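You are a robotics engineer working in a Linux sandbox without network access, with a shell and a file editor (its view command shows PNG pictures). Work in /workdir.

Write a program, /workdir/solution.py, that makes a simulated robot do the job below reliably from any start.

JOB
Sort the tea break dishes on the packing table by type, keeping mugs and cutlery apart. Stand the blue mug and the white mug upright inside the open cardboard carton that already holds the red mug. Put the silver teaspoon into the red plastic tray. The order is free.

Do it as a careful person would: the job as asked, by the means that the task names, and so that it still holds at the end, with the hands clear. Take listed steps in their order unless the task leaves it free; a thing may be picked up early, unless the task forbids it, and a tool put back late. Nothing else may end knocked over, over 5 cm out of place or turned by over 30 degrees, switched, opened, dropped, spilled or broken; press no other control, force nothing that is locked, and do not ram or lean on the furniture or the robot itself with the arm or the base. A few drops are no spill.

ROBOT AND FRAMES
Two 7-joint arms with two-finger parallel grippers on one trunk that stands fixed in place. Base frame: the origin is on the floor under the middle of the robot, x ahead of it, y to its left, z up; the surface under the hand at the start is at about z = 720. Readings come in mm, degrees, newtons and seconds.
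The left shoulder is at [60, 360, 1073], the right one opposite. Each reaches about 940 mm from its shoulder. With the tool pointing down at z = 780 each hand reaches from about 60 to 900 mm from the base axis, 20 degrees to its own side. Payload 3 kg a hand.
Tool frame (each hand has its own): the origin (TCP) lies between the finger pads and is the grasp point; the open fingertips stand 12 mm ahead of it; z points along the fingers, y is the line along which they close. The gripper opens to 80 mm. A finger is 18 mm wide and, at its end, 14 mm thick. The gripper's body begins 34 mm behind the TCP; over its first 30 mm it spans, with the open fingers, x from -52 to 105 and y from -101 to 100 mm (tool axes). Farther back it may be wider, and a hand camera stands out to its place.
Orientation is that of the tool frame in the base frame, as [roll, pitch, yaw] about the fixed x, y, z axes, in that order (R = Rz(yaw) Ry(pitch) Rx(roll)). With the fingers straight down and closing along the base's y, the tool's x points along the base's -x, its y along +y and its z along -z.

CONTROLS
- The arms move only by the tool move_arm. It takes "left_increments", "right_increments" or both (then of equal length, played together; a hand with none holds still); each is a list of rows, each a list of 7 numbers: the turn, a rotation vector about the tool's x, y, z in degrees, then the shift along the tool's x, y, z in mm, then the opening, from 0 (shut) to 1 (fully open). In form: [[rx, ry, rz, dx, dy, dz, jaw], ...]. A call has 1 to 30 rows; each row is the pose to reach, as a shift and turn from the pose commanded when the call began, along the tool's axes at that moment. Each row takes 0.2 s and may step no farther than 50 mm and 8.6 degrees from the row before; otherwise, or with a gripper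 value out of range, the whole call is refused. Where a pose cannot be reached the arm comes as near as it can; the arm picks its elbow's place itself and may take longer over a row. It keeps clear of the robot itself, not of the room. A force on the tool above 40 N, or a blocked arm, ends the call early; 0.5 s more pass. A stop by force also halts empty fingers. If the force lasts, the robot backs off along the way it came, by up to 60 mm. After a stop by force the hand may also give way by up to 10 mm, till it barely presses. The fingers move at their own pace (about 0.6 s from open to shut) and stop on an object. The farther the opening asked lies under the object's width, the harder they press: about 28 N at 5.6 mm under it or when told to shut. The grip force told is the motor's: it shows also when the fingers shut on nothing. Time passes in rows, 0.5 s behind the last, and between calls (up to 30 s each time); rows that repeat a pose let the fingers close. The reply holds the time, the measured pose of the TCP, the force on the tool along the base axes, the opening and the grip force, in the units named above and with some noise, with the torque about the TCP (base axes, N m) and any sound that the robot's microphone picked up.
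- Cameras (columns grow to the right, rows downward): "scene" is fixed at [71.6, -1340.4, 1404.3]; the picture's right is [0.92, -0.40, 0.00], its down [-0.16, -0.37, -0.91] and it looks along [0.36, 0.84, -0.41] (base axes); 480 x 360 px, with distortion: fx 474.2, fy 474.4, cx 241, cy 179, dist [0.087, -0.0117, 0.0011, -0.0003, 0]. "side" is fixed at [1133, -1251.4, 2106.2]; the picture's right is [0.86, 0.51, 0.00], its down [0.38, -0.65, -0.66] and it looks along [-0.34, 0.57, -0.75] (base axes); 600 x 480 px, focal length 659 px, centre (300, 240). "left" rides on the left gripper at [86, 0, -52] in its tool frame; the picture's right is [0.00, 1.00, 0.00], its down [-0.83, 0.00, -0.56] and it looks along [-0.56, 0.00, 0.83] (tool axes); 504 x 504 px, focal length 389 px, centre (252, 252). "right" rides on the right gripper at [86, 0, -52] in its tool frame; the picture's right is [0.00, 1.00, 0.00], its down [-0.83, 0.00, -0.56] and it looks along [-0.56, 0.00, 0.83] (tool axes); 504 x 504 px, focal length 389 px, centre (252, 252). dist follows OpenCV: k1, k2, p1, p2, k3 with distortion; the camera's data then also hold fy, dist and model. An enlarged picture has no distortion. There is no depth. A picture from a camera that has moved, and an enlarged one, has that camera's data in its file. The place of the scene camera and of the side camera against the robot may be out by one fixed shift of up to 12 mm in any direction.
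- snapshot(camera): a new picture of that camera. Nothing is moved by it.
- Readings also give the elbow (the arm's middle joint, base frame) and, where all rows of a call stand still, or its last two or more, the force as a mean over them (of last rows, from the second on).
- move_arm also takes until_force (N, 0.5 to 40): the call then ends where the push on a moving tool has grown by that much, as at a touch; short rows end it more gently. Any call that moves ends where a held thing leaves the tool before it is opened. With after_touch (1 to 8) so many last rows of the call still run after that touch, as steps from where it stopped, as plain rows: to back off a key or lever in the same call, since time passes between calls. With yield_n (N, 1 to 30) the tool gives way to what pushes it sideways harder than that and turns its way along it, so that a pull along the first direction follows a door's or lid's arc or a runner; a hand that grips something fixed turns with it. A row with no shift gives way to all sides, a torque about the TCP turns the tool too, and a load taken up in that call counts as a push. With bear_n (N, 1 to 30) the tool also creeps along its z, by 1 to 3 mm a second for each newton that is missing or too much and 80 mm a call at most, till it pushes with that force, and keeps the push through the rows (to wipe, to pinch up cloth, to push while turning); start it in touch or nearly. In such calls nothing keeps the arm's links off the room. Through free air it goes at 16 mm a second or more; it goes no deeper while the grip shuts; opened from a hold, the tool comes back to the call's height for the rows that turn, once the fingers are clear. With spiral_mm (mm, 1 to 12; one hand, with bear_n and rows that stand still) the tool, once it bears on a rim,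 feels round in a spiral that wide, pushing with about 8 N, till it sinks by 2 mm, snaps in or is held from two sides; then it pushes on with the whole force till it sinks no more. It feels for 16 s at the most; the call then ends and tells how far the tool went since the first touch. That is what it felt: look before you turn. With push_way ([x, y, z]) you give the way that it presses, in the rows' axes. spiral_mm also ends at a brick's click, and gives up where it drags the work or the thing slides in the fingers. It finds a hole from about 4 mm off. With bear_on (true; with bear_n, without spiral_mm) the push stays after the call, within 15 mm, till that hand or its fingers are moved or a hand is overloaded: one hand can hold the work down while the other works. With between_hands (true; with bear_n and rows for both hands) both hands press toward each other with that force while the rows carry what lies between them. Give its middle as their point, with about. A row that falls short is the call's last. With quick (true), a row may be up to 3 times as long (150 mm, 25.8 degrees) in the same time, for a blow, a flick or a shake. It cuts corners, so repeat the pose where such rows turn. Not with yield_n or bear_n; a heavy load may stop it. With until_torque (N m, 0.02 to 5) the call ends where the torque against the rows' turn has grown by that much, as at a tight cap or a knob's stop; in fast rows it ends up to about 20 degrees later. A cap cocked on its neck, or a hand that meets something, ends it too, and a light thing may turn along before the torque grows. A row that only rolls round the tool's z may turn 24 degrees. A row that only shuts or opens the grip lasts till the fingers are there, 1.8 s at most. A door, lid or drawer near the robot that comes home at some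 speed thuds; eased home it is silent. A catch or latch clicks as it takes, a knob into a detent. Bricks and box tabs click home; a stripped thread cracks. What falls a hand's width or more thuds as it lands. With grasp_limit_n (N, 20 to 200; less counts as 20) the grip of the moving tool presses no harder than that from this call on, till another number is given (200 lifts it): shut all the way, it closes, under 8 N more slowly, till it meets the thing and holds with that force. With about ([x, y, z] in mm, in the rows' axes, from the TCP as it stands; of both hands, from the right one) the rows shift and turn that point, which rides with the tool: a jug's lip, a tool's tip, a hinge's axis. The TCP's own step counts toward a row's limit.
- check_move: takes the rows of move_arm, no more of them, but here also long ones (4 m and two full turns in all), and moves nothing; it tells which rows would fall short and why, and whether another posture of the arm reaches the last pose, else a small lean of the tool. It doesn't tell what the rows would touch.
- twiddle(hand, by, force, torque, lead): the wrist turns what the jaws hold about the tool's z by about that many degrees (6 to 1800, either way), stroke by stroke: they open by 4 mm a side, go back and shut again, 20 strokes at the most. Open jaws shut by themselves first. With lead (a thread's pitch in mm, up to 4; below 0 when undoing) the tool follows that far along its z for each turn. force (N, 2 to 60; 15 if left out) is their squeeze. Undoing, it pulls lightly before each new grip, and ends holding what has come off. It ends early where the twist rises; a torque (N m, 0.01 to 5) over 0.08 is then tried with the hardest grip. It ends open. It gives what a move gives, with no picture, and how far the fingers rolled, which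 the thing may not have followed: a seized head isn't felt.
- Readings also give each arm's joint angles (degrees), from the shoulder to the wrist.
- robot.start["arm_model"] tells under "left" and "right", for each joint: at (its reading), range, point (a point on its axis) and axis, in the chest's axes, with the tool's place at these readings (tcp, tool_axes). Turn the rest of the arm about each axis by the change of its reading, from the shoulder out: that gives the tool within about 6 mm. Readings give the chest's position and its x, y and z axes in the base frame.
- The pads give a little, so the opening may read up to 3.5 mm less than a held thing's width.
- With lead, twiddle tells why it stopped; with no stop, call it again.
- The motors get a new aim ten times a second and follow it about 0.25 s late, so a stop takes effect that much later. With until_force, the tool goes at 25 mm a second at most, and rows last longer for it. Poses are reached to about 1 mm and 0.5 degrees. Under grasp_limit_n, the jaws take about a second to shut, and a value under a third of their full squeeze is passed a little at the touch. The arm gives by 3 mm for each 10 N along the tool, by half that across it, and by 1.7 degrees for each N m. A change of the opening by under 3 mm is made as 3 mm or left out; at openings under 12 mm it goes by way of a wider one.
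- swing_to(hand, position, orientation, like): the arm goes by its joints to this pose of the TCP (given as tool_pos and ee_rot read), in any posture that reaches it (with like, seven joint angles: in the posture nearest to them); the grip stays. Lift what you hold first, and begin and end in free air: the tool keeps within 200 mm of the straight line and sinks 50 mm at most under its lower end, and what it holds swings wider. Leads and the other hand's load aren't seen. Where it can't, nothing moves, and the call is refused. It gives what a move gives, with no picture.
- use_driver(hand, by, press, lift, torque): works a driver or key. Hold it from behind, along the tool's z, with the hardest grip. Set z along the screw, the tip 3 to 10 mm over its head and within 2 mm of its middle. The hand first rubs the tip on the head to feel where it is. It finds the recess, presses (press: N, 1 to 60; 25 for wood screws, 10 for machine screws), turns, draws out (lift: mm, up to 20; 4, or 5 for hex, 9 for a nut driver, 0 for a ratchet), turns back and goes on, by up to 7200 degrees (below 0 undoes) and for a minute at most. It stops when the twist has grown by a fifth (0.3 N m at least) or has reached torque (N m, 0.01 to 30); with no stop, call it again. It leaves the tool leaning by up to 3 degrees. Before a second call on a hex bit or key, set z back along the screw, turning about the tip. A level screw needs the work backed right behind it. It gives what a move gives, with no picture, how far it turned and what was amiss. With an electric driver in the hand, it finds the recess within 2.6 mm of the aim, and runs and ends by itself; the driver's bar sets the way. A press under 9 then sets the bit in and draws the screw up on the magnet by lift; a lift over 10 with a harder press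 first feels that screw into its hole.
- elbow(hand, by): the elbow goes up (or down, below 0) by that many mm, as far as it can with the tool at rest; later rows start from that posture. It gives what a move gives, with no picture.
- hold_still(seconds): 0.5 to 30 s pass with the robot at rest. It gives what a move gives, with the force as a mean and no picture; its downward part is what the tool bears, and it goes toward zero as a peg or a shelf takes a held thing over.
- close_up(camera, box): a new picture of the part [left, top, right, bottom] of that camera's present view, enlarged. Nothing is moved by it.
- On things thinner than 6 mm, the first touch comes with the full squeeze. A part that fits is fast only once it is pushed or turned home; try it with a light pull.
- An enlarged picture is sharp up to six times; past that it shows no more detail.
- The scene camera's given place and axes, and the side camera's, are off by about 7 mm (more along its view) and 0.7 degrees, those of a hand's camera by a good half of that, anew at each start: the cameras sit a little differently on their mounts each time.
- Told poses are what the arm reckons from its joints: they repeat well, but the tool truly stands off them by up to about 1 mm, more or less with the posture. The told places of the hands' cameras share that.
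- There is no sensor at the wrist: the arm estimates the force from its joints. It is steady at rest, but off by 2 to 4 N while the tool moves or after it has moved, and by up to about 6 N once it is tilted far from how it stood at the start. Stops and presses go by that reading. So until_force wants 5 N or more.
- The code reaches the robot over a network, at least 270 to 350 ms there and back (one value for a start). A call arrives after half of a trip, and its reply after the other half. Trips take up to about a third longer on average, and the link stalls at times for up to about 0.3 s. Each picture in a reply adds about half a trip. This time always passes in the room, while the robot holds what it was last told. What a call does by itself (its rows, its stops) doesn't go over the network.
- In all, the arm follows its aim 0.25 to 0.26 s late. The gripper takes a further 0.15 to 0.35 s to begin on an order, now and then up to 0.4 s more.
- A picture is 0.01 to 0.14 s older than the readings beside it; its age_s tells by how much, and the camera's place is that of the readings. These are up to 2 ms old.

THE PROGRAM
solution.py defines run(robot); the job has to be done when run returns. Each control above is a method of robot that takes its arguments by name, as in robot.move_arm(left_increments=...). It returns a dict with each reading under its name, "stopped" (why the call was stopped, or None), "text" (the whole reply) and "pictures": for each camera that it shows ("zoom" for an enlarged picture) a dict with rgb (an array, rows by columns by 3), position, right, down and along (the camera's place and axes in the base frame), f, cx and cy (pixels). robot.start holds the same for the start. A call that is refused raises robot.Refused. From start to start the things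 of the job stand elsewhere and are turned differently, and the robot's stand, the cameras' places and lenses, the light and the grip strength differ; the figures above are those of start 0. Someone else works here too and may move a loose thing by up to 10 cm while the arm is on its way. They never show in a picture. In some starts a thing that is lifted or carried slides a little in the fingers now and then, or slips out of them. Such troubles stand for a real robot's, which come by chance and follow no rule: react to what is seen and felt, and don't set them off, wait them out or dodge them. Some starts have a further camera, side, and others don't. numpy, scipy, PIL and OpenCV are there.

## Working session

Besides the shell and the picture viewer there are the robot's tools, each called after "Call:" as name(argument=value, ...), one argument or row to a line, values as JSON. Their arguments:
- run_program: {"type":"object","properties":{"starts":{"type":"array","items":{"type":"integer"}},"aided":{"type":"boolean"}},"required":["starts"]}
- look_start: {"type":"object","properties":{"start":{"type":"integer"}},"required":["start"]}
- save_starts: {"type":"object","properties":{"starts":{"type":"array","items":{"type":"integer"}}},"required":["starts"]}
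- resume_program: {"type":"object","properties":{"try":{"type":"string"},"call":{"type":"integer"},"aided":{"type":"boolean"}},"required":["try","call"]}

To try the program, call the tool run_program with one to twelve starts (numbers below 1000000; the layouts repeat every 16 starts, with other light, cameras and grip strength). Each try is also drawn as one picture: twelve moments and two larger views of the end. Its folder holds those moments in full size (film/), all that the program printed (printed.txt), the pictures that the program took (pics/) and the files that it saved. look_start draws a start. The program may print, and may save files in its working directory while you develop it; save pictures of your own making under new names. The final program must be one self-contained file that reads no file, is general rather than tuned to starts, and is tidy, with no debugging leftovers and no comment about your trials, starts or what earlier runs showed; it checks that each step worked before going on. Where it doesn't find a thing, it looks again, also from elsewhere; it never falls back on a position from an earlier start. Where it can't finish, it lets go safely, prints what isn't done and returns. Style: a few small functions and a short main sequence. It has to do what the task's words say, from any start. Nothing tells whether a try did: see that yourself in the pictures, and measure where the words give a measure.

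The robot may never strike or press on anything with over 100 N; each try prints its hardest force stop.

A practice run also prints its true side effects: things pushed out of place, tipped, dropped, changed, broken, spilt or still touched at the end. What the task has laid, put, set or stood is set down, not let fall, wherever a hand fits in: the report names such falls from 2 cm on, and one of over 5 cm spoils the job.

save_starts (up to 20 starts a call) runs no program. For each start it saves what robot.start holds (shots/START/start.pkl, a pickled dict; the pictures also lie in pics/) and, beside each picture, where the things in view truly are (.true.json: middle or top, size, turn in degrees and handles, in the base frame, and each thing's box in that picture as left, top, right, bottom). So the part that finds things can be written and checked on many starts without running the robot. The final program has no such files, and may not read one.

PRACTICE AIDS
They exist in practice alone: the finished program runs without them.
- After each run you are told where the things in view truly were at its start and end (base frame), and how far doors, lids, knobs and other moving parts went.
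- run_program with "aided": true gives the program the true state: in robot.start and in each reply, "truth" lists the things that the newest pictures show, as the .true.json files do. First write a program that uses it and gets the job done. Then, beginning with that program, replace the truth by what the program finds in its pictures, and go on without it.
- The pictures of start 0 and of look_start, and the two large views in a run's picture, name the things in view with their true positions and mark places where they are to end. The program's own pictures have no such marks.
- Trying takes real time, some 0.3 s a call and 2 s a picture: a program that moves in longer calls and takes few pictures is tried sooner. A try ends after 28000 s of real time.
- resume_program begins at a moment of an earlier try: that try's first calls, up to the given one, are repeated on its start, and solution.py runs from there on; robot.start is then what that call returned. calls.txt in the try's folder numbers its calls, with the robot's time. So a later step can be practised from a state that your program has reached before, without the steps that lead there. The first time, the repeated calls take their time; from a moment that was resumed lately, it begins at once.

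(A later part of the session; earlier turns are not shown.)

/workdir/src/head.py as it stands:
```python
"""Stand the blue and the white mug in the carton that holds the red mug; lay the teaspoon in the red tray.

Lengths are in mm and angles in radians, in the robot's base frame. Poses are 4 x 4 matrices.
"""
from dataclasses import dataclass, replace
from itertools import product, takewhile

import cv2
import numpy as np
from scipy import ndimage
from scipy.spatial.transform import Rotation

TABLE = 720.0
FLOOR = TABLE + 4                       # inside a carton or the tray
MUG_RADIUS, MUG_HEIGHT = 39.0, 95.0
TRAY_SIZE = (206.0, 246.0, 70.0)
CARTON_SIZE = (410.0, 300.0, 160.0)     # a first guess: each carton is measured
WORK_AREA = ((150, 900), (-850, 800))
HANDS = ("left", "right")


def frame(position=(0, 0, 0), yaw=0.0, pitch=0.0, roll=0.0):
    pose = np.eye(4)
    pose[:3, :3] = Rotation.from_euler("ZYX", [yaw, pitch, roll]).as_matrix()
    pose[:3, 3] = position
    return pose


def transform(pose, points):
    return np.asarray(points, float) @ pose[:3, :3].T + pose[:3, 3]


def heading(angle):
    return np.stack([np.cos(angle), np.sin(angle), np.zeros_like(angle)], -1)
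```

View /workdir/tmp/a.png

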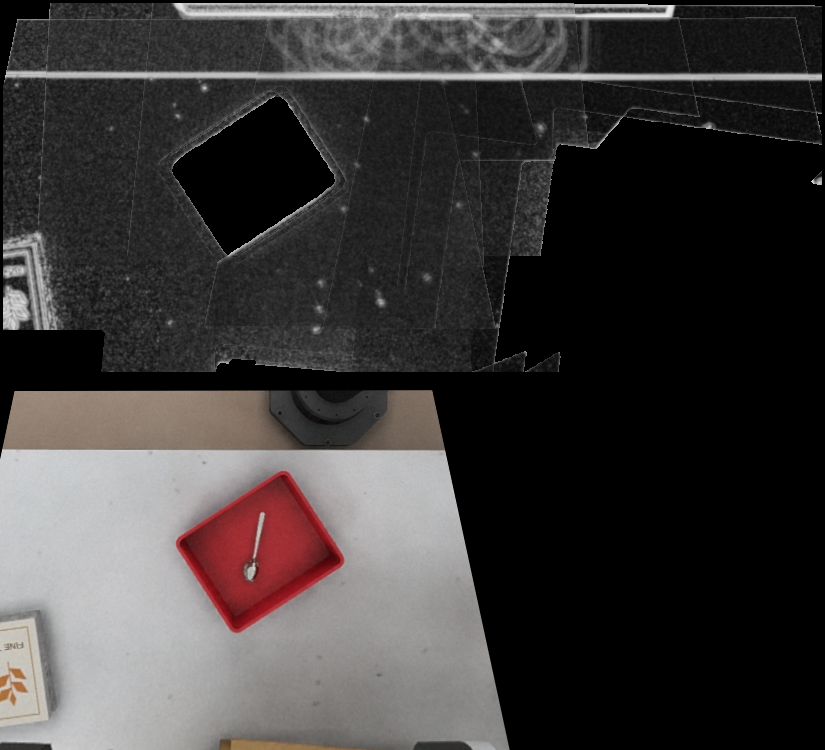

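```bash
cd /workdir; ls; ls src tmp runs 2>/dev/null | head -120; cat build.sh; wc -l src/*
```

```text
__pycache__
build.sh
pics
runs
shots
solution.py
src
start0
tmp
runs:
002_start0
003_start0
003_start1
003_start2
003_start3
004_start10
004_start11
004_start12
004_start13
004_start14
004_start15
004_start4
004_start5
004_start6
004_start7
004_start8
004_start9
005_start9
006_start12
006_start9
007_start12
007_start9
008_start0
008_start12
008_start13
008_start9
009_start0
009_start1
009_start2
009_start3
009_start4
009_start5
009_start6
009_start7
010_start4

src:
debug.py
head.py
main.py
plan.py
vision.py

tmp:
a.png
cal1.py
col1.py
data.py
kin.py
lg.py
look1.py
look2.py
mont.py
o0.txt
o1.txt
obs.pkl
rim1.py
scene_0.png
scene_1.png
side_0.png
side_1.png
side_2.png
side_3.png
slides.py
sol_009.py
sum.sh
t1.py
t10.py
t11.py
t12.py
t13.py
t14.py
t15.py
t16.py
t17.py
t18.py
t2.py
t3.py
t4.py
t5.py
t6.py
t7.py
t8.py
t9.py
top.py
tr.py
tx.py
#!/bin/sh
cd /workdir; cat src/head.py src/vision.py src/plan.py src/main.py > solution.py
[ "$1" = final ] || cat src/debug.py >> solution.py
python -m py_compile solution.py && wc -l solution.py
   43 src/debug.py
   35 src/head.py
  185 src/main.py
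  255 src/plan.py
  292 src/vision.py
  810 total
```

```bash
cd /workdir; cat src/head.py src/vision.py
```

```text
"""Stand the blue and the white mug in the carton that holds the red mug; lay the teaspoon in the red tray.

Lengths are in mm and angles in radians, in the robot's base frame. Poses are 4 x 4 matrices.
"""
from dataclasses import dataclass, replace
from itertools import product, takewhile

import cv2
import numpy as np
from scipy import ndimage
from scipy.spatial.transform import Rotation

TABLE = 720.0
FLOOR = TABLE + 4                       # inside a carton or the tray
MUG_RADIUS, MUG_HEIGHT = 39.0, 95.0
TRAY_SIZE = (206.0, 246.0, 70.0)
CARTON_SIZE = (410.0, 300.0, 160.0)     # a first guess: each carton is measured
WORK_AREA = ((150, 900), (-850, 800))
HANDS = ("left", "right")


def frame(position=(0, 0, 0), yaw=0.0, pitch=0.0, roll=0.0):
    pose = np.eye(4)
    pose[:3, :3] = Rotation.from_euler("ZYX", [yaw, pitch, roll]).as_matrix()
    pose[:3, 3] = position
    return pose


def transform(pose, points):
    return np.asarray(points, float) @ pose[:3, :3].T + pose[:3, 3]


def heading(angle):
    return np.stack([np.cos(angle), np.sin(angle), np.zeros_like(angle)], -1)


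# ---------------------------------------------------------------- seeing

COLOURS = {"brown": (32, 12, 0.33), "red": (0, 18, 0.45), "blue": (224, 25, 0.25)}  # hue, range, saturation
CIRCLE = heading(np.radians(np.arange(0, 360, 15)))
PAD_TIPS = np.array([0.0, 32.7, 102.2])  # the middle between the open fingertips, in the camera's axes


@dataclass
class Thing:
    """Something that lies at a place, with its handle or its long side towards yaw."""
    name: str
    place: np.ndarray
    yaw: float
    size: tuple = ()
    flaps: tuple = ()

    @property
    def pose(self):
        return frame(self.place, self.yaw)

    def contains(self, point, margin=0.0):
        local = transform(np.linalg.inv(self.pose), point)
        return bool(np.all(np.abs(local[:2]) < np.array(self.size[:2]) / 2 + margin))


def calibrate(pictures):
    """A hand camera's colour cast and mounting error, from pictures with its fingers open."""
    colours = np.concatenate([p["rgb"][::4, ::4].reshape(-1, 3) for p in pictures]) + 1.0
    grey = colours[(colours.min(1) > 0.7 * colours.max(1)) & (colours.max(1) < 250)]
    white = np.median(grey[grey.sum(1) > np.median(grey.sum(1))], 0)
    brightest = ndimage.gaussian_filter(np.max([p["rgb"].max(2) for p in pictures], 0).astype(float), 0.8)
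    inner, tip = [], []
    for corner in (brightest[300:, :180], brightest[300:, :-181:-1]):
        dark = corner < 0.6 * np.percentile(corner, 5) + 0.4 * np.median(corner[:25])
        labels, _ = ndimage.label(ndimage.binary_opening(dark, np.ones((5, 5))))
        pad = labels == 1 + np.argmax(np.bincount(labels.ravel(), minlength=2)[1:])
        inner.append(len(pad.T) - np.argmax(pad.any(0)[::-1]))
        tip.append(300 + np.median(np.argmax(pad, 0)[max(inner[-1] - 32, 0):inner[-1] - 14]))
    first, (left, right) = pictures[0], (inner[0], brightest.shape[1] - inner[1])
    tips = np.array([(left + right) / 2 - first["cx"], np.mean(tip) - first["cy"], first["f"]]) * 80 / (right - left)
    error = PAD_TIPS - tips
    return white, error if np.linalg.norm(error) < 15 else np.zeros(3)


class View:
    """A hand camera's picture with its colours and its place set right."""

    def __init__(self, picture, white, mount_error, opening=80):
        self.axes = np.array([picture["right"], picture["down"], picture["along"]])
        self.position = picture["position"] + mount_error @ self.axes
        self.f, self.centre = picture["f"], np.array([picture["cx"], picture["cy"]]) - 0.5
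        self.rgb = (picture["rgb"] / white).astype(np.float32)
        self.valid = np.ones(self.rgb.shape[:2], np.float32)
        self.valid[335:] = np.abs(np.arange(self.valid.shape[1]) - self.centre[0]) < 1.4 * opening  # between the fingers
        hue, saturation, _ = cv2.split(cv2.cvtColor(cv2.GaussianBlur(self.rgb, (0, 0), 0.7), cv2.COLOR_RGB2HSV))
        self.masks = {name: ((np.abs((hue - middle + 180) % 360 - 180) < spread) & (saturation > least)).astype(np.float32)
                      for name, (middle, spread, least) in COLOURS.items()}

    def pixels(self, points):
        local = (points - self.position) @ self.axes.T
        return self.centre + self.f * local[..., :2] / np.maximum(local[..., 2:], 1)

    def sample(self, image, points):
        """The image's values at a 2-d array of points in the room, zero outside the picture."""
        return cv2.remap(image, self.pixels(points).astype(np.float32), None, cv2.INTER_LINEAR)

    def sees(self, points):
        return self.sample(self.valid, points) > 0.99

    def outline(self, faces):
        """The pixels that these convex sets of points cover."""
        canvas = np.zeros_like(self.valid)
        for face in faces:
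            corners = np.round(self.pixels(face).clip(-5000, 5000) * 16).astype(np.int32)
            cv2.fillConvexPoly(canvas, cv2.convexHull(corners), 1, shift=4)
        return canvas


def grid(area, z, step):
    x, y = np.meshgrid(np.arange(*area[0], step), np.arange(*area[1], step), indexing="ij")
    return np.dstack([x, y, np.full(x.shape, z)]).astype(float)


def around(place, reach):
    return [(c - reach, c + reach + 0.1) for c in place[:2]]


def peak(scores):
    return np.unravel_index(np.argmax(scores), scores.shape)


def colour_map(views, colour, points):
    """From 1 where every view shows the colour to -1 where none does; 0 where none sees the point."""
    seen = np.array([view.sees(points) for view in views])
    votes = np.array([2 * view.sample(view.masks[colour], points) - 1 for view in views])
    return ((votes * seen).sum(0) / np.maximum(seen.sum(0), 1)).astype(np.float32)


def box_corners(size):
    return np.array(list(product((-0.5, 0.5), (-0.5, 0.5), (0, 1)))) * size


def flap_frames(carton):
    """For each flap its hinge (x runs along the flap, y along the hinge) and the hinge's length."""
    length, width, height = carton.size
    for side, slope in enumerate(carton.flaps):
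        out, hinge = (width, length) if side % 2 else (length, width)
        yield carton.pose @ frame(yaw=side * np.pi / 2) @ frame((out / 2, 0, height), pitch=-slope), hinge


def faces(thing):
    """A mug, a tray or a carton as convex sets of points."""
    if thing.name == "carton":
        sheet = np.array(list(product((0, 0.5), (-0.5, 0.5), (0,))))
        return [transform(thing.pose, box_corners(thing.size))] + [
            transform(pose, sheet * (min(thing.size[:2]), hinge - 12, 0)) for pose, hinge in flap_frames(thing)]
    if thing.name == "tray":
        lip = box_corners(np.subtract(thing.size, (30, 30, 0)))[1::2, None] + 15 * CIRCLE
        return [transform(thing.pose, np.concatenate([*lip, *lip * (0.95, 0.95, 0)]))]
    body = np.concatenate([MUG_RADIUS * CIRCLE + (0, 0, z) for z in (0, MUG_HEIGHT)])
    return [transform(thing.pose, body), transform(thing.pose, box_corners((40, 14, 66)) + (58, 0, 22))]


def fit_outline(build, values, steps, views, colour, shrink):
    """Adjust the values till the outline of build(values) matches the colour in all views."""
    def small(image):
        return cv2.resize(image, None, fx=1 / shrink, fy=1 / shrink, interpolation=cv2.INTER_AREA)

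    def misfit(trial, blur):
        shape = faces(build(trial))
        return np.concatenate([cv2.GaussianBlur((small(view.outline(shape)) - mask) * valid, (0, 0), blur).ravel()
                               for view, (mask, valid) in zip(views, targets)])

    targets = [(small(view.masks[colour]), small(view.valid)) for view in views]
    for blur in (3, 3, 3, 3, 2, 2, 2, 2, 1, 1, 1, 1):
        step = np.array(steps) * blur
        slopes = np.array([misfit(values + d, blur) - misfit(values - d, blur) for d in np.diag(step)]) / 2
        change = np.linalg.solve(slopes @ slopes.T + np.eye(len(step)), slopes @ misfit(values, blur))
        values = values - step * change.clip(-3, 3)
    return build(values)


def best_match(evidence, points, thing):
    """Where and how turned the thing's plan covers most evidence: x, y, yaw and the share covered."""
    step, best = points[1, 0, 0] - points[0, 0, 0], (-np.inf,)
    for yaw in np.radians(np.arange(0, 180, 6)):
        plan = np.zeros((81, 81), np.float32)
        for face in faces(replace(thing, place=np.zeros(3), yaw=yaw)):
            cv2.fillConvexPoly(plan, cv2.convexHull(np.round(face[:, 1::-1] / step + 40).astype(np.int32)), 1)
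        score = cv2.filter2D(evidence, -1, plan / plan.sum(), borderType=cv2.BORDER_CONSTANT)
        best = max(best, (score.max(), *points[peak(score)][:2], yaw))
    return np.array(best[1:]), best[0]


def find_cartons(views):
    def build(v):
        return Thing("carton", np.array([*v[:2], TABLE]), v[2], tuple(v[3:6]), tuple(v[6:]))

    points = grid(((100, 1500), (-1100, 1100)), TABLE + 190, 12)
    evidence, cartons = colour_map(views, "brown", points), []
    shape = np.r_[CARTON_SIZE, [0.6] * 4]
    while len(cartons) < 3:
        start, share = best_match(evidence, points, build(np.r_[0, 0, 0, shape]))
        if share < 0.12:
            break
        steps = [4, 4, 0.015, 6, 6, 6] + [0.06] * 4
        cartons.append(fit_outline(build, np.r_[start, shape], steps, views, "brown", 3))
        evidence[np.linalg.norm(points[..., :2] - start[:2], axis=2) < 400] = -1
    return cartons


def find_tray(views, area=WORK_AREA):
    def build(v):
        return Thing("tray", np.array([*v[:2], TABLE]), v[2], TRAY_SIZE)

    points = grid(area, TABLE + TRAY_SIZE[2], 6)
    start, share = best_match(colour_map(views, "red", points), points, build(np.zeros(3)))
    return fit_outline(build, start, [3, 3, 0.02], views, "red", 2) if share > 0.4 else None


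def rim_scores(view, points):
    """For each point, how clearly it is the middle of a mug's bright rim (0 to 1)."""
    step = points[1, 0, 0] - points[0, 0, 0]
    light = np.log(view.sample(view.rgb, points).mean(2) + 0.05)
    slopes = np.array([ndimage.gaussian_filter(light, 1.2 / step, order=o) / step for o in ((1, 0), (0, 1))])
    slopes *= ndimage.binary_erosion(view.sees(points), iterations=3) / (np.hypot(*slopes) + 0.01)
    offsets = np.mgrid[-30:31, -30:31] * step
    radius = np.hypot(*offsets) + 1e-6
    ring = np.exp(-(radius - MUG_RADIUS + 5) ** 2 / 2) - np.exp(-(radius - MUG_RADIUS) ** 2 / 2)
    kernels = offsets / radius * ring / np.abs(ring).sum()
    return sum(cv2.filter2D(s, -1, k, borderType=cv2.BORDER_CONSTANT) for s, k in zip(slopes, kernels))


def wall_share(view, place, colour):
    """How much of the mug's wall that faces the camera has this colour."""
    wall = place + MUG_RADIUS * CIRCLE[:, None] + np.outer(np.arange(25, 85, 10), (0, 0, 1))
    facing = (CIRCLE @ (view.position - place) - MUG_RADIUS).clip(0)[:, None] * view.sees(wall)
    return (view.sample(view.masks[colour], wall) * facing).sum() / (facing.sum() + 1)


def handle_scores(view, place, colour):
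    """For every third degree, how an arch there stands out from what lies beside it, and how much of it shows the colour."""
    angles, arch = np.radians(np.arange(0, 360, 3)), np.radians(np.arange(20, 80, 5))
    points = place + heading(angles)[:, None] * (39 + 33 * np.cos(arch))[:, None] + np.outer(57 + 30 * np.sin(arch), (0, 0, 1))
    aside = 10 * heading(angles + np.pi / 2)[:, None]
    image = 7 * np.log(view.rgb.mean(2) + 0.05) if colour == "white" else view.masks[colour]
    on, left, right = (view.sample(image, points + k * aside) for k in (0, 1, -1))
    ridge = (on - np.maximum(left, right)).clip(-0.3, 1) * view.sees(points)
    beside_body = view.sample(view.valid * (1 - view.outline(faces(Thing(colour, place, 0))[:1])), points)
    tint = (on - 0.5) * beside_body * (colour != "white")
    return ndimage.gaussian_filter1d(np.mean([ridge, tint], 2), 1, mode="wrap")


def describe_mug(sightings):
    """The mug that these pairs of a view and a place show."""
    handles = {c: np.mean([handle_scores(*s, c) for s in sightings], 0) for c in ("blue", "red", "white")}
    evidence = {c: handles[c][0].max() + np.mean([wall_share(*s, c) for s in sightings]) for c in ("blue", "red")}
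    colour = max(evidence, key=evidence.get) if max(evidence.values()) > 0.25 else "white"
    return Thing(colour, np.mean([place for _, place in sightings], 0), np.radians(3.0 * handles[colour].sum(0).argmax()))


def find_mugs(views):
    """The upright mugs, by colour."""
    points = grid(WORK_AREA, TABLE + MUG_HEIGHT, 1.5)
    scores, mugs = np.array([rim_scores(view, points) for view in views]), {}
    while scores.max() > 0.33:
        distance = np.linalg.norm(points - points[peak(scores)[1:]], axis=2)
        mug = describe_mug([(view, points[peak(score)] - (0, 0, MUG_HEIGHT))
                            for view, score in zip(views, scores * (distance < 15)) if score.max() > 0.3])
        mugs.setdefault(mug.name, mug)
        scores[:, distance < 60] = 0
    return mugs


def find_rim(view, mug):
    """The mug as a close view shows it, within a hand's width of where it was; None if it is not there."""
    planes = [grid(around(mug.place, 110), TABLE + MUG_HEIGHT + lift, 1.5) for lift in (-4, 0, 4)]
    scores = np.array([rim_scores(view, points) for points in planes])
    return replace(mug, place=np.r_[planes[0][peak(scores)[1:]][:2], TABLE]) if scores.max() > 0.19 else None


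def detail_map(views, points, hiding):
    """How much fine detail the views show at each point (0 to 1), and whether any has a free sight of it."""
    step, total, count = np.linalg.norm(points[1, 0] - points[0, 0]), 0, 0
    for view in views:
        image = view.sample(view.rgb, points)
        smooth = cv2.GaussianBlur(image, (0, 0), 3.5 / step)
        detail = np.abs(cv2.GaussianBlur(image, (0, 0), 1 / step) - smooth).max(2) / (smooth.max(2) + 0.05)
        detail = cv2.GaussianBlur(detail, (0, 0), 1.5 / step)
        free = view.sample(view.valid * (1 - view.outline(hiding)), points) > 0.99
        free = ndimage.binary_erosion(free, iterations=int(7 / step))
        total, count = total + free * detail / (detail + 0.03), count + free
    return (total / np.maximum(count, 1)).astype(np.float32), count > 0


def spoon_parts(yaw, step):
    """Masks of the parts of a teaspoon, and of the patches of bare ground round it."""
    x, y = np.mgrid[-int(100 / step):int(100 / step) + 1, -int(100 / step):int(100 / step) + 1] * step
    along, across = -x * np.cos(yaw) - y * np.sin(yaw), y * np.cos(yaw) - x * np.sin(yaw)
    bowl, shaft = np.hypot((along - 47) / 23, across / 14) < 1, (along > -70) & (along < 20)
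    by_bowl = (np.abs(np.hypot((along - 47) / 38, across / 29) - 1) < 0.1) & (along > 25)
    by_shaft, on_shaft = shaft & (np.abs(np.abs(across) - 16) < 3), shaft & (np.abs(across) < 5)
    spoon = [bowl & (across > 4), bowl & (across < -4), on_shaft & (along > -25), on_shaft & (along < -25)]
    ground = [by_bowl & (across > 12), by_bowl & (across < -12), by_bowl & (np.abs(across) < 12),
              by_shaft & (across > 0), by_shaft & (across < 0), np.hypot(along + 89, across) < 8]
    return spoon, ground


def find_spoon(views, hiding, area=WORK_AREA, step=3.0):
    """The teaspoon, its yaw pointing to the handle's end: a glinting bowl and a thin bar on plain ground."""
    points, best = grid(area, TABLE + 7, step), (-np.inf,)
    detail, seen = detail_map(views, points, hiding)
    clutter = ndimage.gaussian_filter(detail, 50 / step) / (ndimage.gaussian_filter(1.0 * seen, 50 / step) + 0.01)
    detail[~seen] = 0.3
    for yaw in np.radians(range(0, 360, 6)):
        spoon, ground = (np.array([cv2.filter2D(detail, -1, part / np.float32(part.sum())) for part in parts])
                         for parts in spoon_parts(yaw, step))
        score = (spoon.min(0) + spoon.mean(0) - ground.max(0) - ground.mean(0)) / 2 - (clutter - 0.3).clip(0) * 1.5
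        best = max(best, (score.max(), *points[peak(score)][:2], yaw))
    find_spoon.last = best[0]
    return Thing("spoon", np.array([*best[1:3], TABLE]), best[3]) if best[0] > 0.28 else None



def find_handle(view, spoon):
    """The spoon with its handle where a close view shows it; None if it is not there."""
    points = transform(spoon.pose, grid(((-20, 66), (-45, 46)), 7, 1))
    stretches = [part.mean(0) for part in np.split(detail_map([view], points, [])[0][10:-10], 3)]
    bars = ndimage.uniform_filter1d(stretches, 9)
    scores = (bars[:, 25:-25] - np.maximum(bars[:, 10:-40], bars[:, 40:-10])).min(0)
    return replace(spoon, place=transform(spoon.pose, (0, scores.argmax() - 20, 0))) if scores.max() > 0.15 else None
```

```bash
cd /workdir; cat src/plan.py
```

```text
# ---------------------------------------------------------------- planning
# A tool pose is x, y, z, yaw, pitch, roll; with the three angles at zero the fingers point down and close along y.

SAFE_HEIGHT = TABLE + 420   # what hangs from a tool at this height passes over the flaps
NEAR = 60.0                 # the last stretch of a descent
OPENING = 40.0
SIDESTEPS = np.r_[[[0, 0, 0]], 40 * CIRCLE[::4], 85 * CIRCLE[2::4]]  # ways out from under a flap
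FOREARM = [(-10, 0, 55), (40, 0, 55), (82, 0, 52), (90, -55, 38), (85, -105, 36), (65, -150, 44),
           (30, -190, 54), (0, -235, 60), (0, -290, 62), (0, -345, 64)]  # aside, along, radius: from the wrist
FINGERS = [(0, side * (OPENING / 2 + y), z, r) for side in (1, -1) for y, z, r in ((7, 2, 10), (12, -12, 11), (15, -26, 12))]
GRIPPER = ([(0, y, z, r) for z, r in ((-54, 20), (-80, 23)) for y in np.linspace(-82, 82, 9)]
           + [(0, 0, z, 50) for z in (-130, -170, -210, -250)]
           + [(90, 0, -54, 20), (60, 0, -78, 10), (-38, 0, -57, 19), (-38, 0, -78, 19), (0, 92, -105, 14),
              (-35, -35, -127, 30), (-52, -52, -122, 24)])


def tool_axes(poses):
    return Rotation.from_euler("ZYX", poses[..., 3:]).as_matrix() * (-1, 1, -1)


def wrap(angle):
    return (angle + np.pi) % (2 * np.pi) - np.pi


class Arm:
    """The kinematics and the bulk of an arm, for many postures at once."""

    def __init__(self, start, hand):
        model, chest = start["arm_model"][hand], np.array(start["chest position"])
        self.hand, self.sign = hand, 1 if hand == "right" else -1
        self.rest, self.limits = np.radians(model["at"]), np.radians(model["range"]).T
        self.limits[0, 3] = np.radians(25)  # the elbow stays short of straight
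        self.points, self.axes = np.array(model["point"]) + chest, np.array(model["axis"])
        self.tool = np.array(model["tcp"]) + chest, np.array(model["tool_axes"]).T
        self.gripper = np.array(GRIPPER + FINGERS) * (1, self.sign, 1, 1)

    def forward(self, joints):
        """The tool's position and axes, and a point and an axis for each joint."""
        turn, shift, points, axes = np.eye(3)[None], np.zeros((len(joints), 3)), [], []
        for angle, point, axis in zip((joints - self.rest).T, self.points, self.axes):
            points.append(turn @ point + shift)
            turn = turn @ Rotation.from_rotvec(np.outer(angle, axis)).as_matrix()
            shift = points[-1] - turn @ point
            axes.append(turn @ axis)
        return turn @ self.tool[0] + shift, turn @ self.tool[1], np.stack(points, 1), np.stack(axes, 1)

    def track(self, joints, poses, rounds=2):
        """Move to the poses by the least joint motion, as the robot does."""
        for _ in range(rounds):
            position, turn, points, axes = self.forward(joints)
            slopes = np.dstack([np.cross(axes, position[:, None] - points) / 1000, axes])
            error = np.c_[(poses[:, :3] - position) / 1000, Rotation.from_matrix(tool_axes(poses) @ turn.mT).as_rotvec()]
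            change = (slopes @ np.linalg.solve(slopes.mT @ slopes + 1e-4 * np.eye(6), error[..., None]))[..., 0]
            joints = joints + change / np.maximum(1, np.abs(change).max(1, keepdims=True) / 0.4)
        return joints

    def posture(self, poses):
        """Joint angles for the poses, with the elbow up."""
        bearing = np.arctan2(*(poses[:, :2] - self.points[0, :2]).T[::-1])
        joints = np.tile(np.radians([0.0, 20, 20, 110, 0, 60, 0]), (len(poses), 1))
        joints[:, 0] = self.sign * bearing - 0.9 * joints[:, 2]
        joints[:, 6] = wrap(self.sign * (bearing - poses[:, 3]) + np.pi / 4) - np.pi / 4
        return self.track(joints, poses, 12)

    def balls(self, joints, load):
        """Balls (x, y, z, radius) that fill the arm, its gripper and the load, which is in the tool's frame."""
        position, turn, points, axes = self.forward(joints)
        links = [(points[:, 4] + self.sign * (aside * axes[:, 5] + along * axes[:, 4]), r) for aside, along, r in FOREARM]
        links += [(points[:, 3] + aside * axes[:, 3], 65) for aside in (-55, 0, 55)]
        links += [((points[:, 4] + position - 207 * turn[:, :, 2]) / 2, 52)]
        held = np.concatenate([np.broadcast_to(b, (len(joints), *np.shape(b)[-2:])) for b in (self.gripper, load)], 1)
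        held[..., :3] = position[:, None] + held[..., :3] @ turn.mT
        return np.concatenate([np.stack([np.c_[c, np.full(len(c), r)] for c, r in links], 1), held], 1)


def blocks_of(thing):
    """The thing as blocks: the pose of the middle, the half sizes and a radius added round the sides."""
    if thing.name == "spoon":
        return [(thing.pose @ frame((0, 0, 6)), (58, 0, 6), 14)]
    if not thing.size:
        return [(thing.pose @ frame((0, 0, MUG_HEIGHT / 2)), (0, 0, MUG_HEIGHT / 2), MUG_RADIUS),
                (thing.pose @ frame((55, 0, 55)), (16, 0, 34), 6)]
    length, width, height = thing.size
    blocks = []
    for side in range(4):
        out, wall = (width, length) if side % 2 else (length, width)
        pose = thing.pose @ frame(yaw=side * np.pi / 2) @ frame((out / 2 - 3, 0, height / 2))
        blocks.append((pose, (3, wall / 2, height / 2), 0))
    flap = min(length, width) / 4
    return blocks + [(pose @ frame((flap, 0, 0)), (flap, hinge / 2, 3), 0) for pose, hinge in flap_frames(thing)]


def balls_of(thing):
    """Balls that fill a mug or the spoon."""
    if thing.name == "spoon":
        balls = np.array([(x, 0, 7, 14 if x < -30 else 6) for x in (-57, -40, -20, 0, 20, 35, 50, 65)], float)
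    else:
        balls = np.array([(*26 * c[:2], z, 13) for c in CIRCLE[::3] for z in (10, 80)]
                         + [(0, 0, 48, MUG_RADIUS), (66, 0, 40, 11), (66, 0, 70, 11)])
    return np.c_[transform(thing.pose, balls[:, :3]), balls[:, 3]]


class Room:
    """What an arm has to keep clear of."""

    def __init__(self, things):
        robot = [(frame((60, y, 950)), (0, 0, 220), 110) for y in (-360, 360)] + [(frame((0, 0, 700)), (200, 520, 40), 0)]
        poses, halves, radii = zip(*robot, *[block for thing in things for block in blocks_of(thing)])
        self.inverse = np.linalg.inv(poses).astype(np.float32)
        self.halves, self.radii = np.float32(halves), np.float32(radii)

    def gaps(self, balls):
        """For each set of balls, its least distance from each block."""
        balls = np.float32(balls)
        x, y, z = (np.abs(balls[..., :3] @ self.inverse[:, i, :3].T + self.inverse[:, i, 3]) - self.halves[:, i]
                   for i in range(3))
        side = np.sqrt(x.clip(0) ** 2 + y.clip(0) ** 2) - self.radii
        return (np.sqrt(side.clip(0) ** 2 + z.clip(0) ** 2) - balls[..., 3:]).min(-2)


def between(start, end, length, angle):
    """Poses after start up to end, no farther apart than that length and angle."""
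    change = np.atleast_2d(end - start)
    count = max(np.linalg.norm(change[:, :3], axis=1).max() / length, np.abs(change[:, 3:]).sum(1).max() / angle)
    return [start + (end - start) * share for share in np.linspace(0, 1, int(count) + 2)[1:]]


def rehearse(arm, joints, paths, load, room):
    """What following each path of poses costs in tight gaps and strained joints; infinite if it cannot be done."""
    poses = [paths[:, 0]] + [p for i in range(1, paths.shape[1]) for p in between(paths[:, i - 1], paths[:, i], 25, 0.2)]
    gaps, slack = np.inf, np.inf
    for pose in poses:
        joints = arm.track(joints, pose)
        balls = arm.balls(joints, load)
        body = balls[:, :-len(FINGERS) - load.shape[1]]
        gaps = np.minimum(gaps, np.c_[room.gaps(balls), (body[..., 2] - body[..., 3]).min(1) - FLOOR])
        reached = np.linalg.norm(arm.forward(joints)[0] - pose[:, :3], axis=1) < 2
        margin = np.degrees(np.minimum(joints - arm.limits[0], arm.limits[1] - joints)) - 8
        slack = np.minimum(slack, np.where(reached, margin.min(1), -1))
    cost = 100 * np.exp(-gaps.clip(0) / 8).sum(1) + 20 * np.exp(-slack.clip(0) / 8)
    return np.where((gaps.min(1) > 4) & (slack > 0), cost, np.inf)


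def cheapest(costs, count):
    order = np.argsort(costs)[:count]
    return order[np.isfinite(costs[order])]


def descents(poses, ups, hover):
    """For each pose the paths that come down to it by a high, a hovering and a near pose, and what they cost."""
    paths = np.tile(poses[:, None, None, None], (1, 2, len(SIDESTEPS), 4, 1))
    paths[..., :3] += np.reshape(ups, (-1, 1, 1, 1, 3)) * np.array([[hover], [hover], [NEAR], [0]])
    paths[..., :2, :3] += SIDESTEPS[:, None]
    paths[..., 0, 2] = SAFE_HEIGHT
    paths[:, 1, :, 0, 4:] = 0
    costs = np.linalg.norm(SIDESTEPS, axis=1) / 5 + 15 * np.abs(paths[..., 0, 4] - paths[..., 1, 4])
    return paths.reshape(-1, 4, 6), costs.reshape(len(poses), -1)


def grasps(thing):
    """Tool poses that pinch a mug's wall or the spoon's handle, and how little each is liked."""
    poses, costs = [], []
    if thing.name == "spoon":
        for along, turn, pitch, roll in product((15, 30), (0, np.pi), np.radians(range(-40, 41, 10)), (0, -0.12, 0.12)):
            poses.append([*transform(thing.pose, (along, 0, 13 + 5 * abs(pitch))), thing.yaw + turn, pitch, roll])
            costs.append(40 * abs(pitch) + 200 * abs(roll) + along / 3 - 5)
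    else:
        for angle, turn, pitch in product(np.radians(range(60, 301, 15)), (-np.pi / 2, np.pi / 2), np.radians(range(-40, 41, 10))):
            point = (MUG_RADIUS - 2) * heading(angle) + (0, 0, MUG_HEIGHT - 21 + 16 * abs(pitch))
            poses.append([*transform(thing.pose, point), thing.yaw + angle + turn, pitch, 0])
            costs.append(40 * abs(pitch) + 3 * abs(np.sin(angle)))
    return np.array(poses), np.array(costs)


def in_tool(balls, poses):
    """The balls as they lie in the frame of each tool pose."""
    return np.dstack([(balls[:, :3] - poses[:, None, :3]) @ tool_axes(poses), np.tile(balls[:, 3], (len(poses), 1))])


def plan_picks(arm, thing, room, count):
    """The cheapest ways to pick the thing up: cost, path, and the posture at the top of the path."""
    poses, dislike = grasps(thing)
    balls = balls_of(thing) - (0, 0, 0, 6)
    keep = cheapest(dislike + rehearse(arm, arm.posture(poses), poses[:, None], in_tool(balls, poses), room), 20)
    if not len(keep):
        return []
    paths, costs = descents(poses[keep], -tool_axes(poses[keep])[:, :, 2], 110)
    joints = arm.posture(paths[:, 0])
    costs += dislike[keep, None] + rehearse(arm, joints, paths, in_tool(balls, paths[:, -1]), room).reshape(costs.shape)
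    best = [i * costs.shape[1] + costs[i].argmin() for i in cheapest(costs.min(1), count)]
    return [(costs.flat[i], paths[i], joints[i]) for i in best]


def plan_carry(arm, joints, pick, thing, spots, room, low):
    """The cheapest descent to set the picked thing on one of the spots, reached from hover to hover or over the top."""
    grasp = pick[-1]
    turns = wrap((spots[:, 3:4] + np.radians(range(0, 360, 15))).ravel() - grasp[3])
    spots, poses = np.repeat(spots, 24, 0), np.tile(grasp, (len(turns), 1))
    poses[:, :3] = spots[:, :3] + Rotation.from_euler("z", turns[:, None]).apply(grasp[:3] - thing.place)
    poses[:, 3] += turns
    load, dislike = in_tool(balls_of(thing), grasp[None]), spots[:, 4] + np.abs(turns)
    keep = cheapest(dislike + rehearse(arm, arm.posture(poses), poses[:, None], load, room), 16)
    if not len(keep):
        return np.inf, None
    paths, costs = descents(poses[keep], (0, 0, 1), 105 if low else 200)
    lead = np.tile(pick[:1 + low], (len(paths), 1, 1))
    whole = np.concatenate([lead, paths[:, [1, 2, 3, 2, 1, 0]] if low else paths], 1)
    costs += dislike[keep, None] + rehearse(arm, np.tile(joints, (len(paths), 1)), whole, load, room).reshape(costs.shape)
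    return costs.min(), paths[costs.argmin()]


def spots_in(box, company):
    """Places on the floor of a carton or the tray: x, y, z, the yaw of its sides, and a cost that grows away from company."""
    x, y = (np.linspace(-1, 1, 2 * int(r / step) + 1) * r for r, step in
            [(s / 2 - 70, 30) if box.name == "carton" else (24, 24) for s in box.size[:2]])
    places = transform(box.pose, list(product(x, y, [FLOOR - TABLE])))
    return np.c_[places, np.full(len(places), box.yaw), 0.05 * np.linalg.norm(places - company.place, axis=1)]


def spots_between(thing, boxes, room):
    """Open places on the table between the thing and the boxes, to lay it down on and take it anew."""
    corners = np.concatenate([transform(box.pose, box_corners(box.size)[::2]) for box in boxes])
    places = np.concatenate([thing.place + share * (corners - thing.place) for share in (0.2, 0.35, 0.5, 0.65)])
    places = places[[not any(box.contains(place) for box in boxes) for place in places]]
    columns = np.c_[places, np.zeros(len(places))][:, None] + np.outer(range(50, 350, 50), (0, 0, 1, 0))
    return np.c_[places, np.zeros(len(places)), 200 * np.exp(-room.gaps(columns).min(1) / 50)]


@dataclass
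class Plan:
    cost: float
    hand: object
    joints: np.ndarray  # at the top of the pick
    pick: np.ndarray    # the high, the hovering, the near and the gripping pose
    drop: np.ndarray    # the same four poses for setting the thing down
    low: bool           # whether it is carried at hovering height


def plan_move(hands, world, name):
    """The best way to bring a thing to its place, or to open table if it cannot get there in one go."""
    thing, room = world[name], Room([other for key, other in world.items() if key != name])
    picks = [(hand, *pick) for hand in hands for pick in plan_picks(hand.arm, thing, room, 2)]
    if name == "spoon":
        ways = [(spots_in(world["tray"], world["tray"]), low, 0 if low else 60) for low in (True, False)]
    else:
        ways = [(spots_in(world["carton"], world["red"]), False, 0)]
    ways += [(spots_between(thing, (world["tray"], world["carton"]), room), True, 90)]
    best = None
    for (spots, low, detour), (hand, cost, pick, joints) in product(ways, picks):
        if cost + detour < (best.cost if best else np.inf):
            extra, drop = plan_carry(hand.arm, joints, pick, thing, spots, room, low)
            if cost + detour + extra < (best.cost if best else np.inf):
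                best = Plan(cost + detour + extra, hand, joints, pick, drop, low)
    return best
```

```bash
cd /workdir; cat src/main.py; cat src/debug.py
```

```text
# ---------------------------------------------------------------- acting

GOALS = {"blue": "carton", "white": "carton", "spoon": "tray"}
PARK = (330, 600, 1300, 0)  # x, y, z and pitch in degrees, for the left hand; the right hand's are mirrored
OUTLOOKS = ({"left": ((430, 100, 1400, 15), (520, 420, 1360, 25), (430, 330, 1400, 15)),
             "right": ((450, 120, 1350, 25), (530, 330, 1330, 30), (430, 400, 1400, 15))},
            {"left": ((380, -40, 1250, 20), (580, 250, 1280, 20), (400, 520, 1300, 0)),
             "right": ((400, 220, 1180, 25), (620, 280, 1180, 20), (420, 560, 1250, 20))})


class Hand:
    """An arm with its gripper and its camera."""

    def __init__(self, robot, name):
        self.robot, self.name, self.arm = robot, name, Arm(robot.start, name)
        self.reply, self.opening, self.calibration = robot.start, 80, None

    def read(self, key):
        return np.array(self.reply[f"{self.name}_{key}"])

    def pose(self, yaw=0.0):
        """The measured pose, with its yaw counted in the turn nearest to the given one."""
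        turn = Rotation.from_euler("xyz", self.read("ee_rot"), degrees=True) * Rotation.from_euler("y", np.pi)
        angles = turn.as_euler("ZYX")
        return np.r_[self.read("tool_pos"), yaw + wrap(angles[0] - yaw), angles[1:]]

    def play(self, poses, **options):
        """Send the poses as rows; False if the robot stopped on the way."""
        for first in range(0, len(poses), 20):
            now, part = self.pose(), np.array(poses[first:first + 20])
            turns = Rotation.from_matrix(tool_axes(now).T @ tool_axes(part)).as_rotvec(degrees=True)
            rows = np.c_[turns, (part[:, :3] - now[:3]) @ tool_axes(now), np.full(len(part), self.opening / 80)]
            self.reply = self.robot.move_arm(**{self.name + "_increments": rows.tolist()}, **options)
            if self.reply["stopped"]:
                return False
        return True

    def move(self, *path, step=30, **options):
        """Go along the path by straight lines, so many mm to a row; False unless its end was reached."""
        path = [self.pose(path[0][3]), *path]
        poses = [pose for a, b in zip(path, path[1:]) for pose in between(a, b, step, 0.12)]
        return self.play(poses, **options) and np.linalg.norm(self.read("tool_pos") - path[-1][:3]) < 8

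    def grip(self, opening):
        self.opening = opening
        return self.play([self.pose()] * 3)

    def holds(self):
        return self.opening == 0 and self.read("grip_width") > 1.5

    def swing(self, pose, joints):
        """Go by the joints to a pose above everything, in that posture; False if it was not reached."""
        try:
            self.reply = self.robot.swing_to(
                hand=self.name, position=pose[:3].tolist(), like=np.degrees(joints).tolist(),
                orientation=Rotation.from_matrix(tool_axes(pose)).as_euler("xyz", degrees=True).tolist())
        except self.robot.Refused:
            return False
        return not self.reply["stopped"]

    def outlook(self, x, y, z, pitch):
        return np.array([x, -self.arm.sign * y, z, 0, np.radians(pitch), 0])

    def rise(self):
        pose = self.pose()
        pose[2] = max(pose[2], SAFE_HEIGHT)
        self.move(pose)

    def park(self):
        pose = self.outlook(*PARK)
        self.swing(pose, self.arm.posture(pose[None])[0]) or self.move(pose)

    def picture(self):
        return self.robot.snapshot(camera=self.name)["pictures"][self.name]

    def view(self):
        return View(self.picture(), *self.calibration, self.opening)

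    def look_round(self, outlooks):
        """Views from these outlooks; the first round also calibrates the camera."""
        self.opening, pictures = 80, []
        for outlook in outlooks:
            self.move(self.outlook(*outlook), step=45)
            pictures.append(self.picture())
        self.move(self.outlook(*PARK), step=45)
        self.calibration = self.calibration or calibrate(pictures)
        return [View(picture, *self.calibration) for picture in pictures]


def cover(things):
    """The faces of the things, for what they hide."""
    return [face for thing in things if thing.name != "spoon" for face in faces(thing)]


def find_things(views):
    """All that the views show, by name; the carton that holds the red mug is called "carton"."""
    world = find_mugs(views)
    for number, carton in enumerate(find_cartons(views)):
        world["carton" if "red" in world and carton.contains(world["red"].place) else f"carton {number}"] = carton
    if tray := find_tray(views):
        world["tray"] = tray
    spoon = find_spoon(views, cover(world.values()))
    if tray and not spoon:
        spoon = find_spoon(views, cover(thing for thing in world.values() if thing is not tray), around(tray.place, 200))
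    return world | ({"spoon": spoon} if spoon else {})


def survey(hands):
    """Look the table over, and again from elsewhere if something is missing."""
    views = []
    for outlooks in OUTLOOKS:
        views += [view for hand in hands for view in hand.look_round(outlooks[hand.name])]
        world = find_things(views)
        if all(name in world for name in (*GOALS, *GOALS.values())):
            break
    return world


def take(plan, thing):
    """Come down on the thing, check that it is still there and grip it; False if the hand is empty."""
    hand, (high, hover, near, grasp) = plan.hand, plan.pick
    hand.grip(OPENING)
    if not (hand.swing(high, plan.joints) and hand.move(hover, near)):
        return False
    seen = (find_handle if thing.name == "spoon" else find_rim)(hand.view(), thing)
    if not seen or np.linalg.norm(seen.place - thing.place) > 20:
        return False
    across = tool_axes(grasp)[:, 1] * (1, 1, 0)
    plan.pick[2:, :3] += across * (across @ (seen.place - thing.place))
    if not (hand.move(near) and hand.move(grasp, step=5, until_force=8)):
        return False
    hand.grip(0)
    return hand.holds()


def set_down(hand, descent):
    """Lower the load from the hovering pose till it stands; False if it is lost or met something on the way."""
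    end = descent[-1]
    hand.move(descent[2], end + (0, 0, 25, 0, 0, 0), step=5, until_force=8) and hand.move(
        end - (0, 0, 10, 0, 0, 0), step=2.5, until_force=6)
    return hand.holds() and hand.read("tool_pos")[2] < end[2] + 30


def leave(plan):
    """Open the fingers and go up by the nearer of the plan's two descents."""
    hand = plan.hand
    here = hand.read("tool_pos")
    descent = min(plan.pick, plan.drop, key=lambda poses: np.linalg.norm(poses[:, :3] - here, axis=1).min())
    hand.grip(OPENING)
    hand.move(*[pose for pose in descent[2:0:-1] if pose[2] > here[2] - 5], descent[0])
    hand.park()


def carry(plan):
    """Lift the gripped thing and set it down as planned, or else back where it was."""
    hand, way = plan.hand, [*plan.pick[2:0:-1], *([] if plan.low else [plan.pick[0], plan.drop[0]]), plan.drop[1]]
    passed = list(takewhile(lambda pose: hand.move(pose, step=25) and hand.holds(), way))
    if not (len(passed) == len(way) and set_down(hand, plan.drop)) and hand.holds():
        hand.move(*passed[:0:-1], way[0], step=25)
        set_down(hand, plan.pick)


def undone(world):
    return [name for name, goal in GOALS.items() if not (name in world and goal in world and world[goal].contains(world[name].place))]


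def run(robot):
    hands = [Hand(robot, name) for name in HANDS]
    for hand in hands:
        hand.rise()
    for hand in hands[::-1]:
        hand.move(hand.outlook(*PARK), step=45)
    world = survey(hands)
    for _ in range(8):
        plans = ((name, plan_move(hands, world, name)) for name in undone(world) if name in world)
        name, plan = next(((name, plan) for name, plan in plans if plan), (None, None))
        if not plan:
            break
        if take(plan, world[name]):
            carry(plan)
        leave(plan)
        world = survey(hands)
    print("Not done:", undone(world))


# ---- development logging
import pickle as _pk, time as _tm
_LOG = []
_F = None
def _p(*a, **k):
    global _F
    _F = _F or open('trace.txt', 'w')
    print(*a, file=_F, flush=True)
_run = run
def _short(x):
    if isinstance(x, Thing): return f"{x.name}{np.round(x.place[:2]).astype(int).tolist()}@{np.degrees(wrap(x.yaw)):.0f}"
    if isinstance(x, dict): return ' '.join(_short(v) for v in x.values())
    if isinstance(x, Plan):
        f = lambda p: np.round(np.r_[p[:3], np.degrees(p[3:])]).astype(int).tolist()
        return f"{x.hand.name} cost {x.cost:.0f} low {x.low} pick {f(x.pick[-1])} hov {f(x.pick[1])} place {f(x.drop[-1])}"
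    return str(x)
def _trace(name):
    f = globals()[name]
    def g(*a, **k):
        t = _tm.time(); r = f(*a, **k); _p(f"  {name} -> {_short(r)} ({_tm.time()-t:.0f}s)", flush=True); return r
    globals()[name] = g
for _n in ('find_things', 'plan_move', 'find_rim', 'find_handle', 'take', 'set_down', 'find_spoon'):
    if _n in globals(): _trace(_n)
class _Spy:
    def __init__(s, robot): s.r, s.start, s.Refused, s.n = robot, robot.start, robot.Refused, 0
    def __getattr__(s, name):
        def call(**k):
            s.n += 1
            try: r = getattr(s.r, name)(**k)
            except s.Refused as e:
                _p(s.n, name, 'REFUSED', e); raise
            _LOG.append((s.n, name, k, r))
            if name != 'snapshot':
                h = k.get('hand') or ('left' if 'left_increments' in k else 'right')
                _p(s.n, name[:5], h[0], r['t'], r[h+'_tool_pos'], 'w', r[h+'_grip_width'], r[h+'_gripper_force'], 'F', r[h+'_force'], (r['stopped'] or '')[:75], *[l[:150] for l in r['text'].split('\n') if 'heard' in l.lower() or 'short' in l.lower()])
            else: _p(s.n, 'snap', k['camera'])
            return r
        return call
def run(robot):
    try: _run(_Spy(robot))
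    finally: _pk.dump((robot.start, _LOG), open('log.pkl', 'wb'))
```

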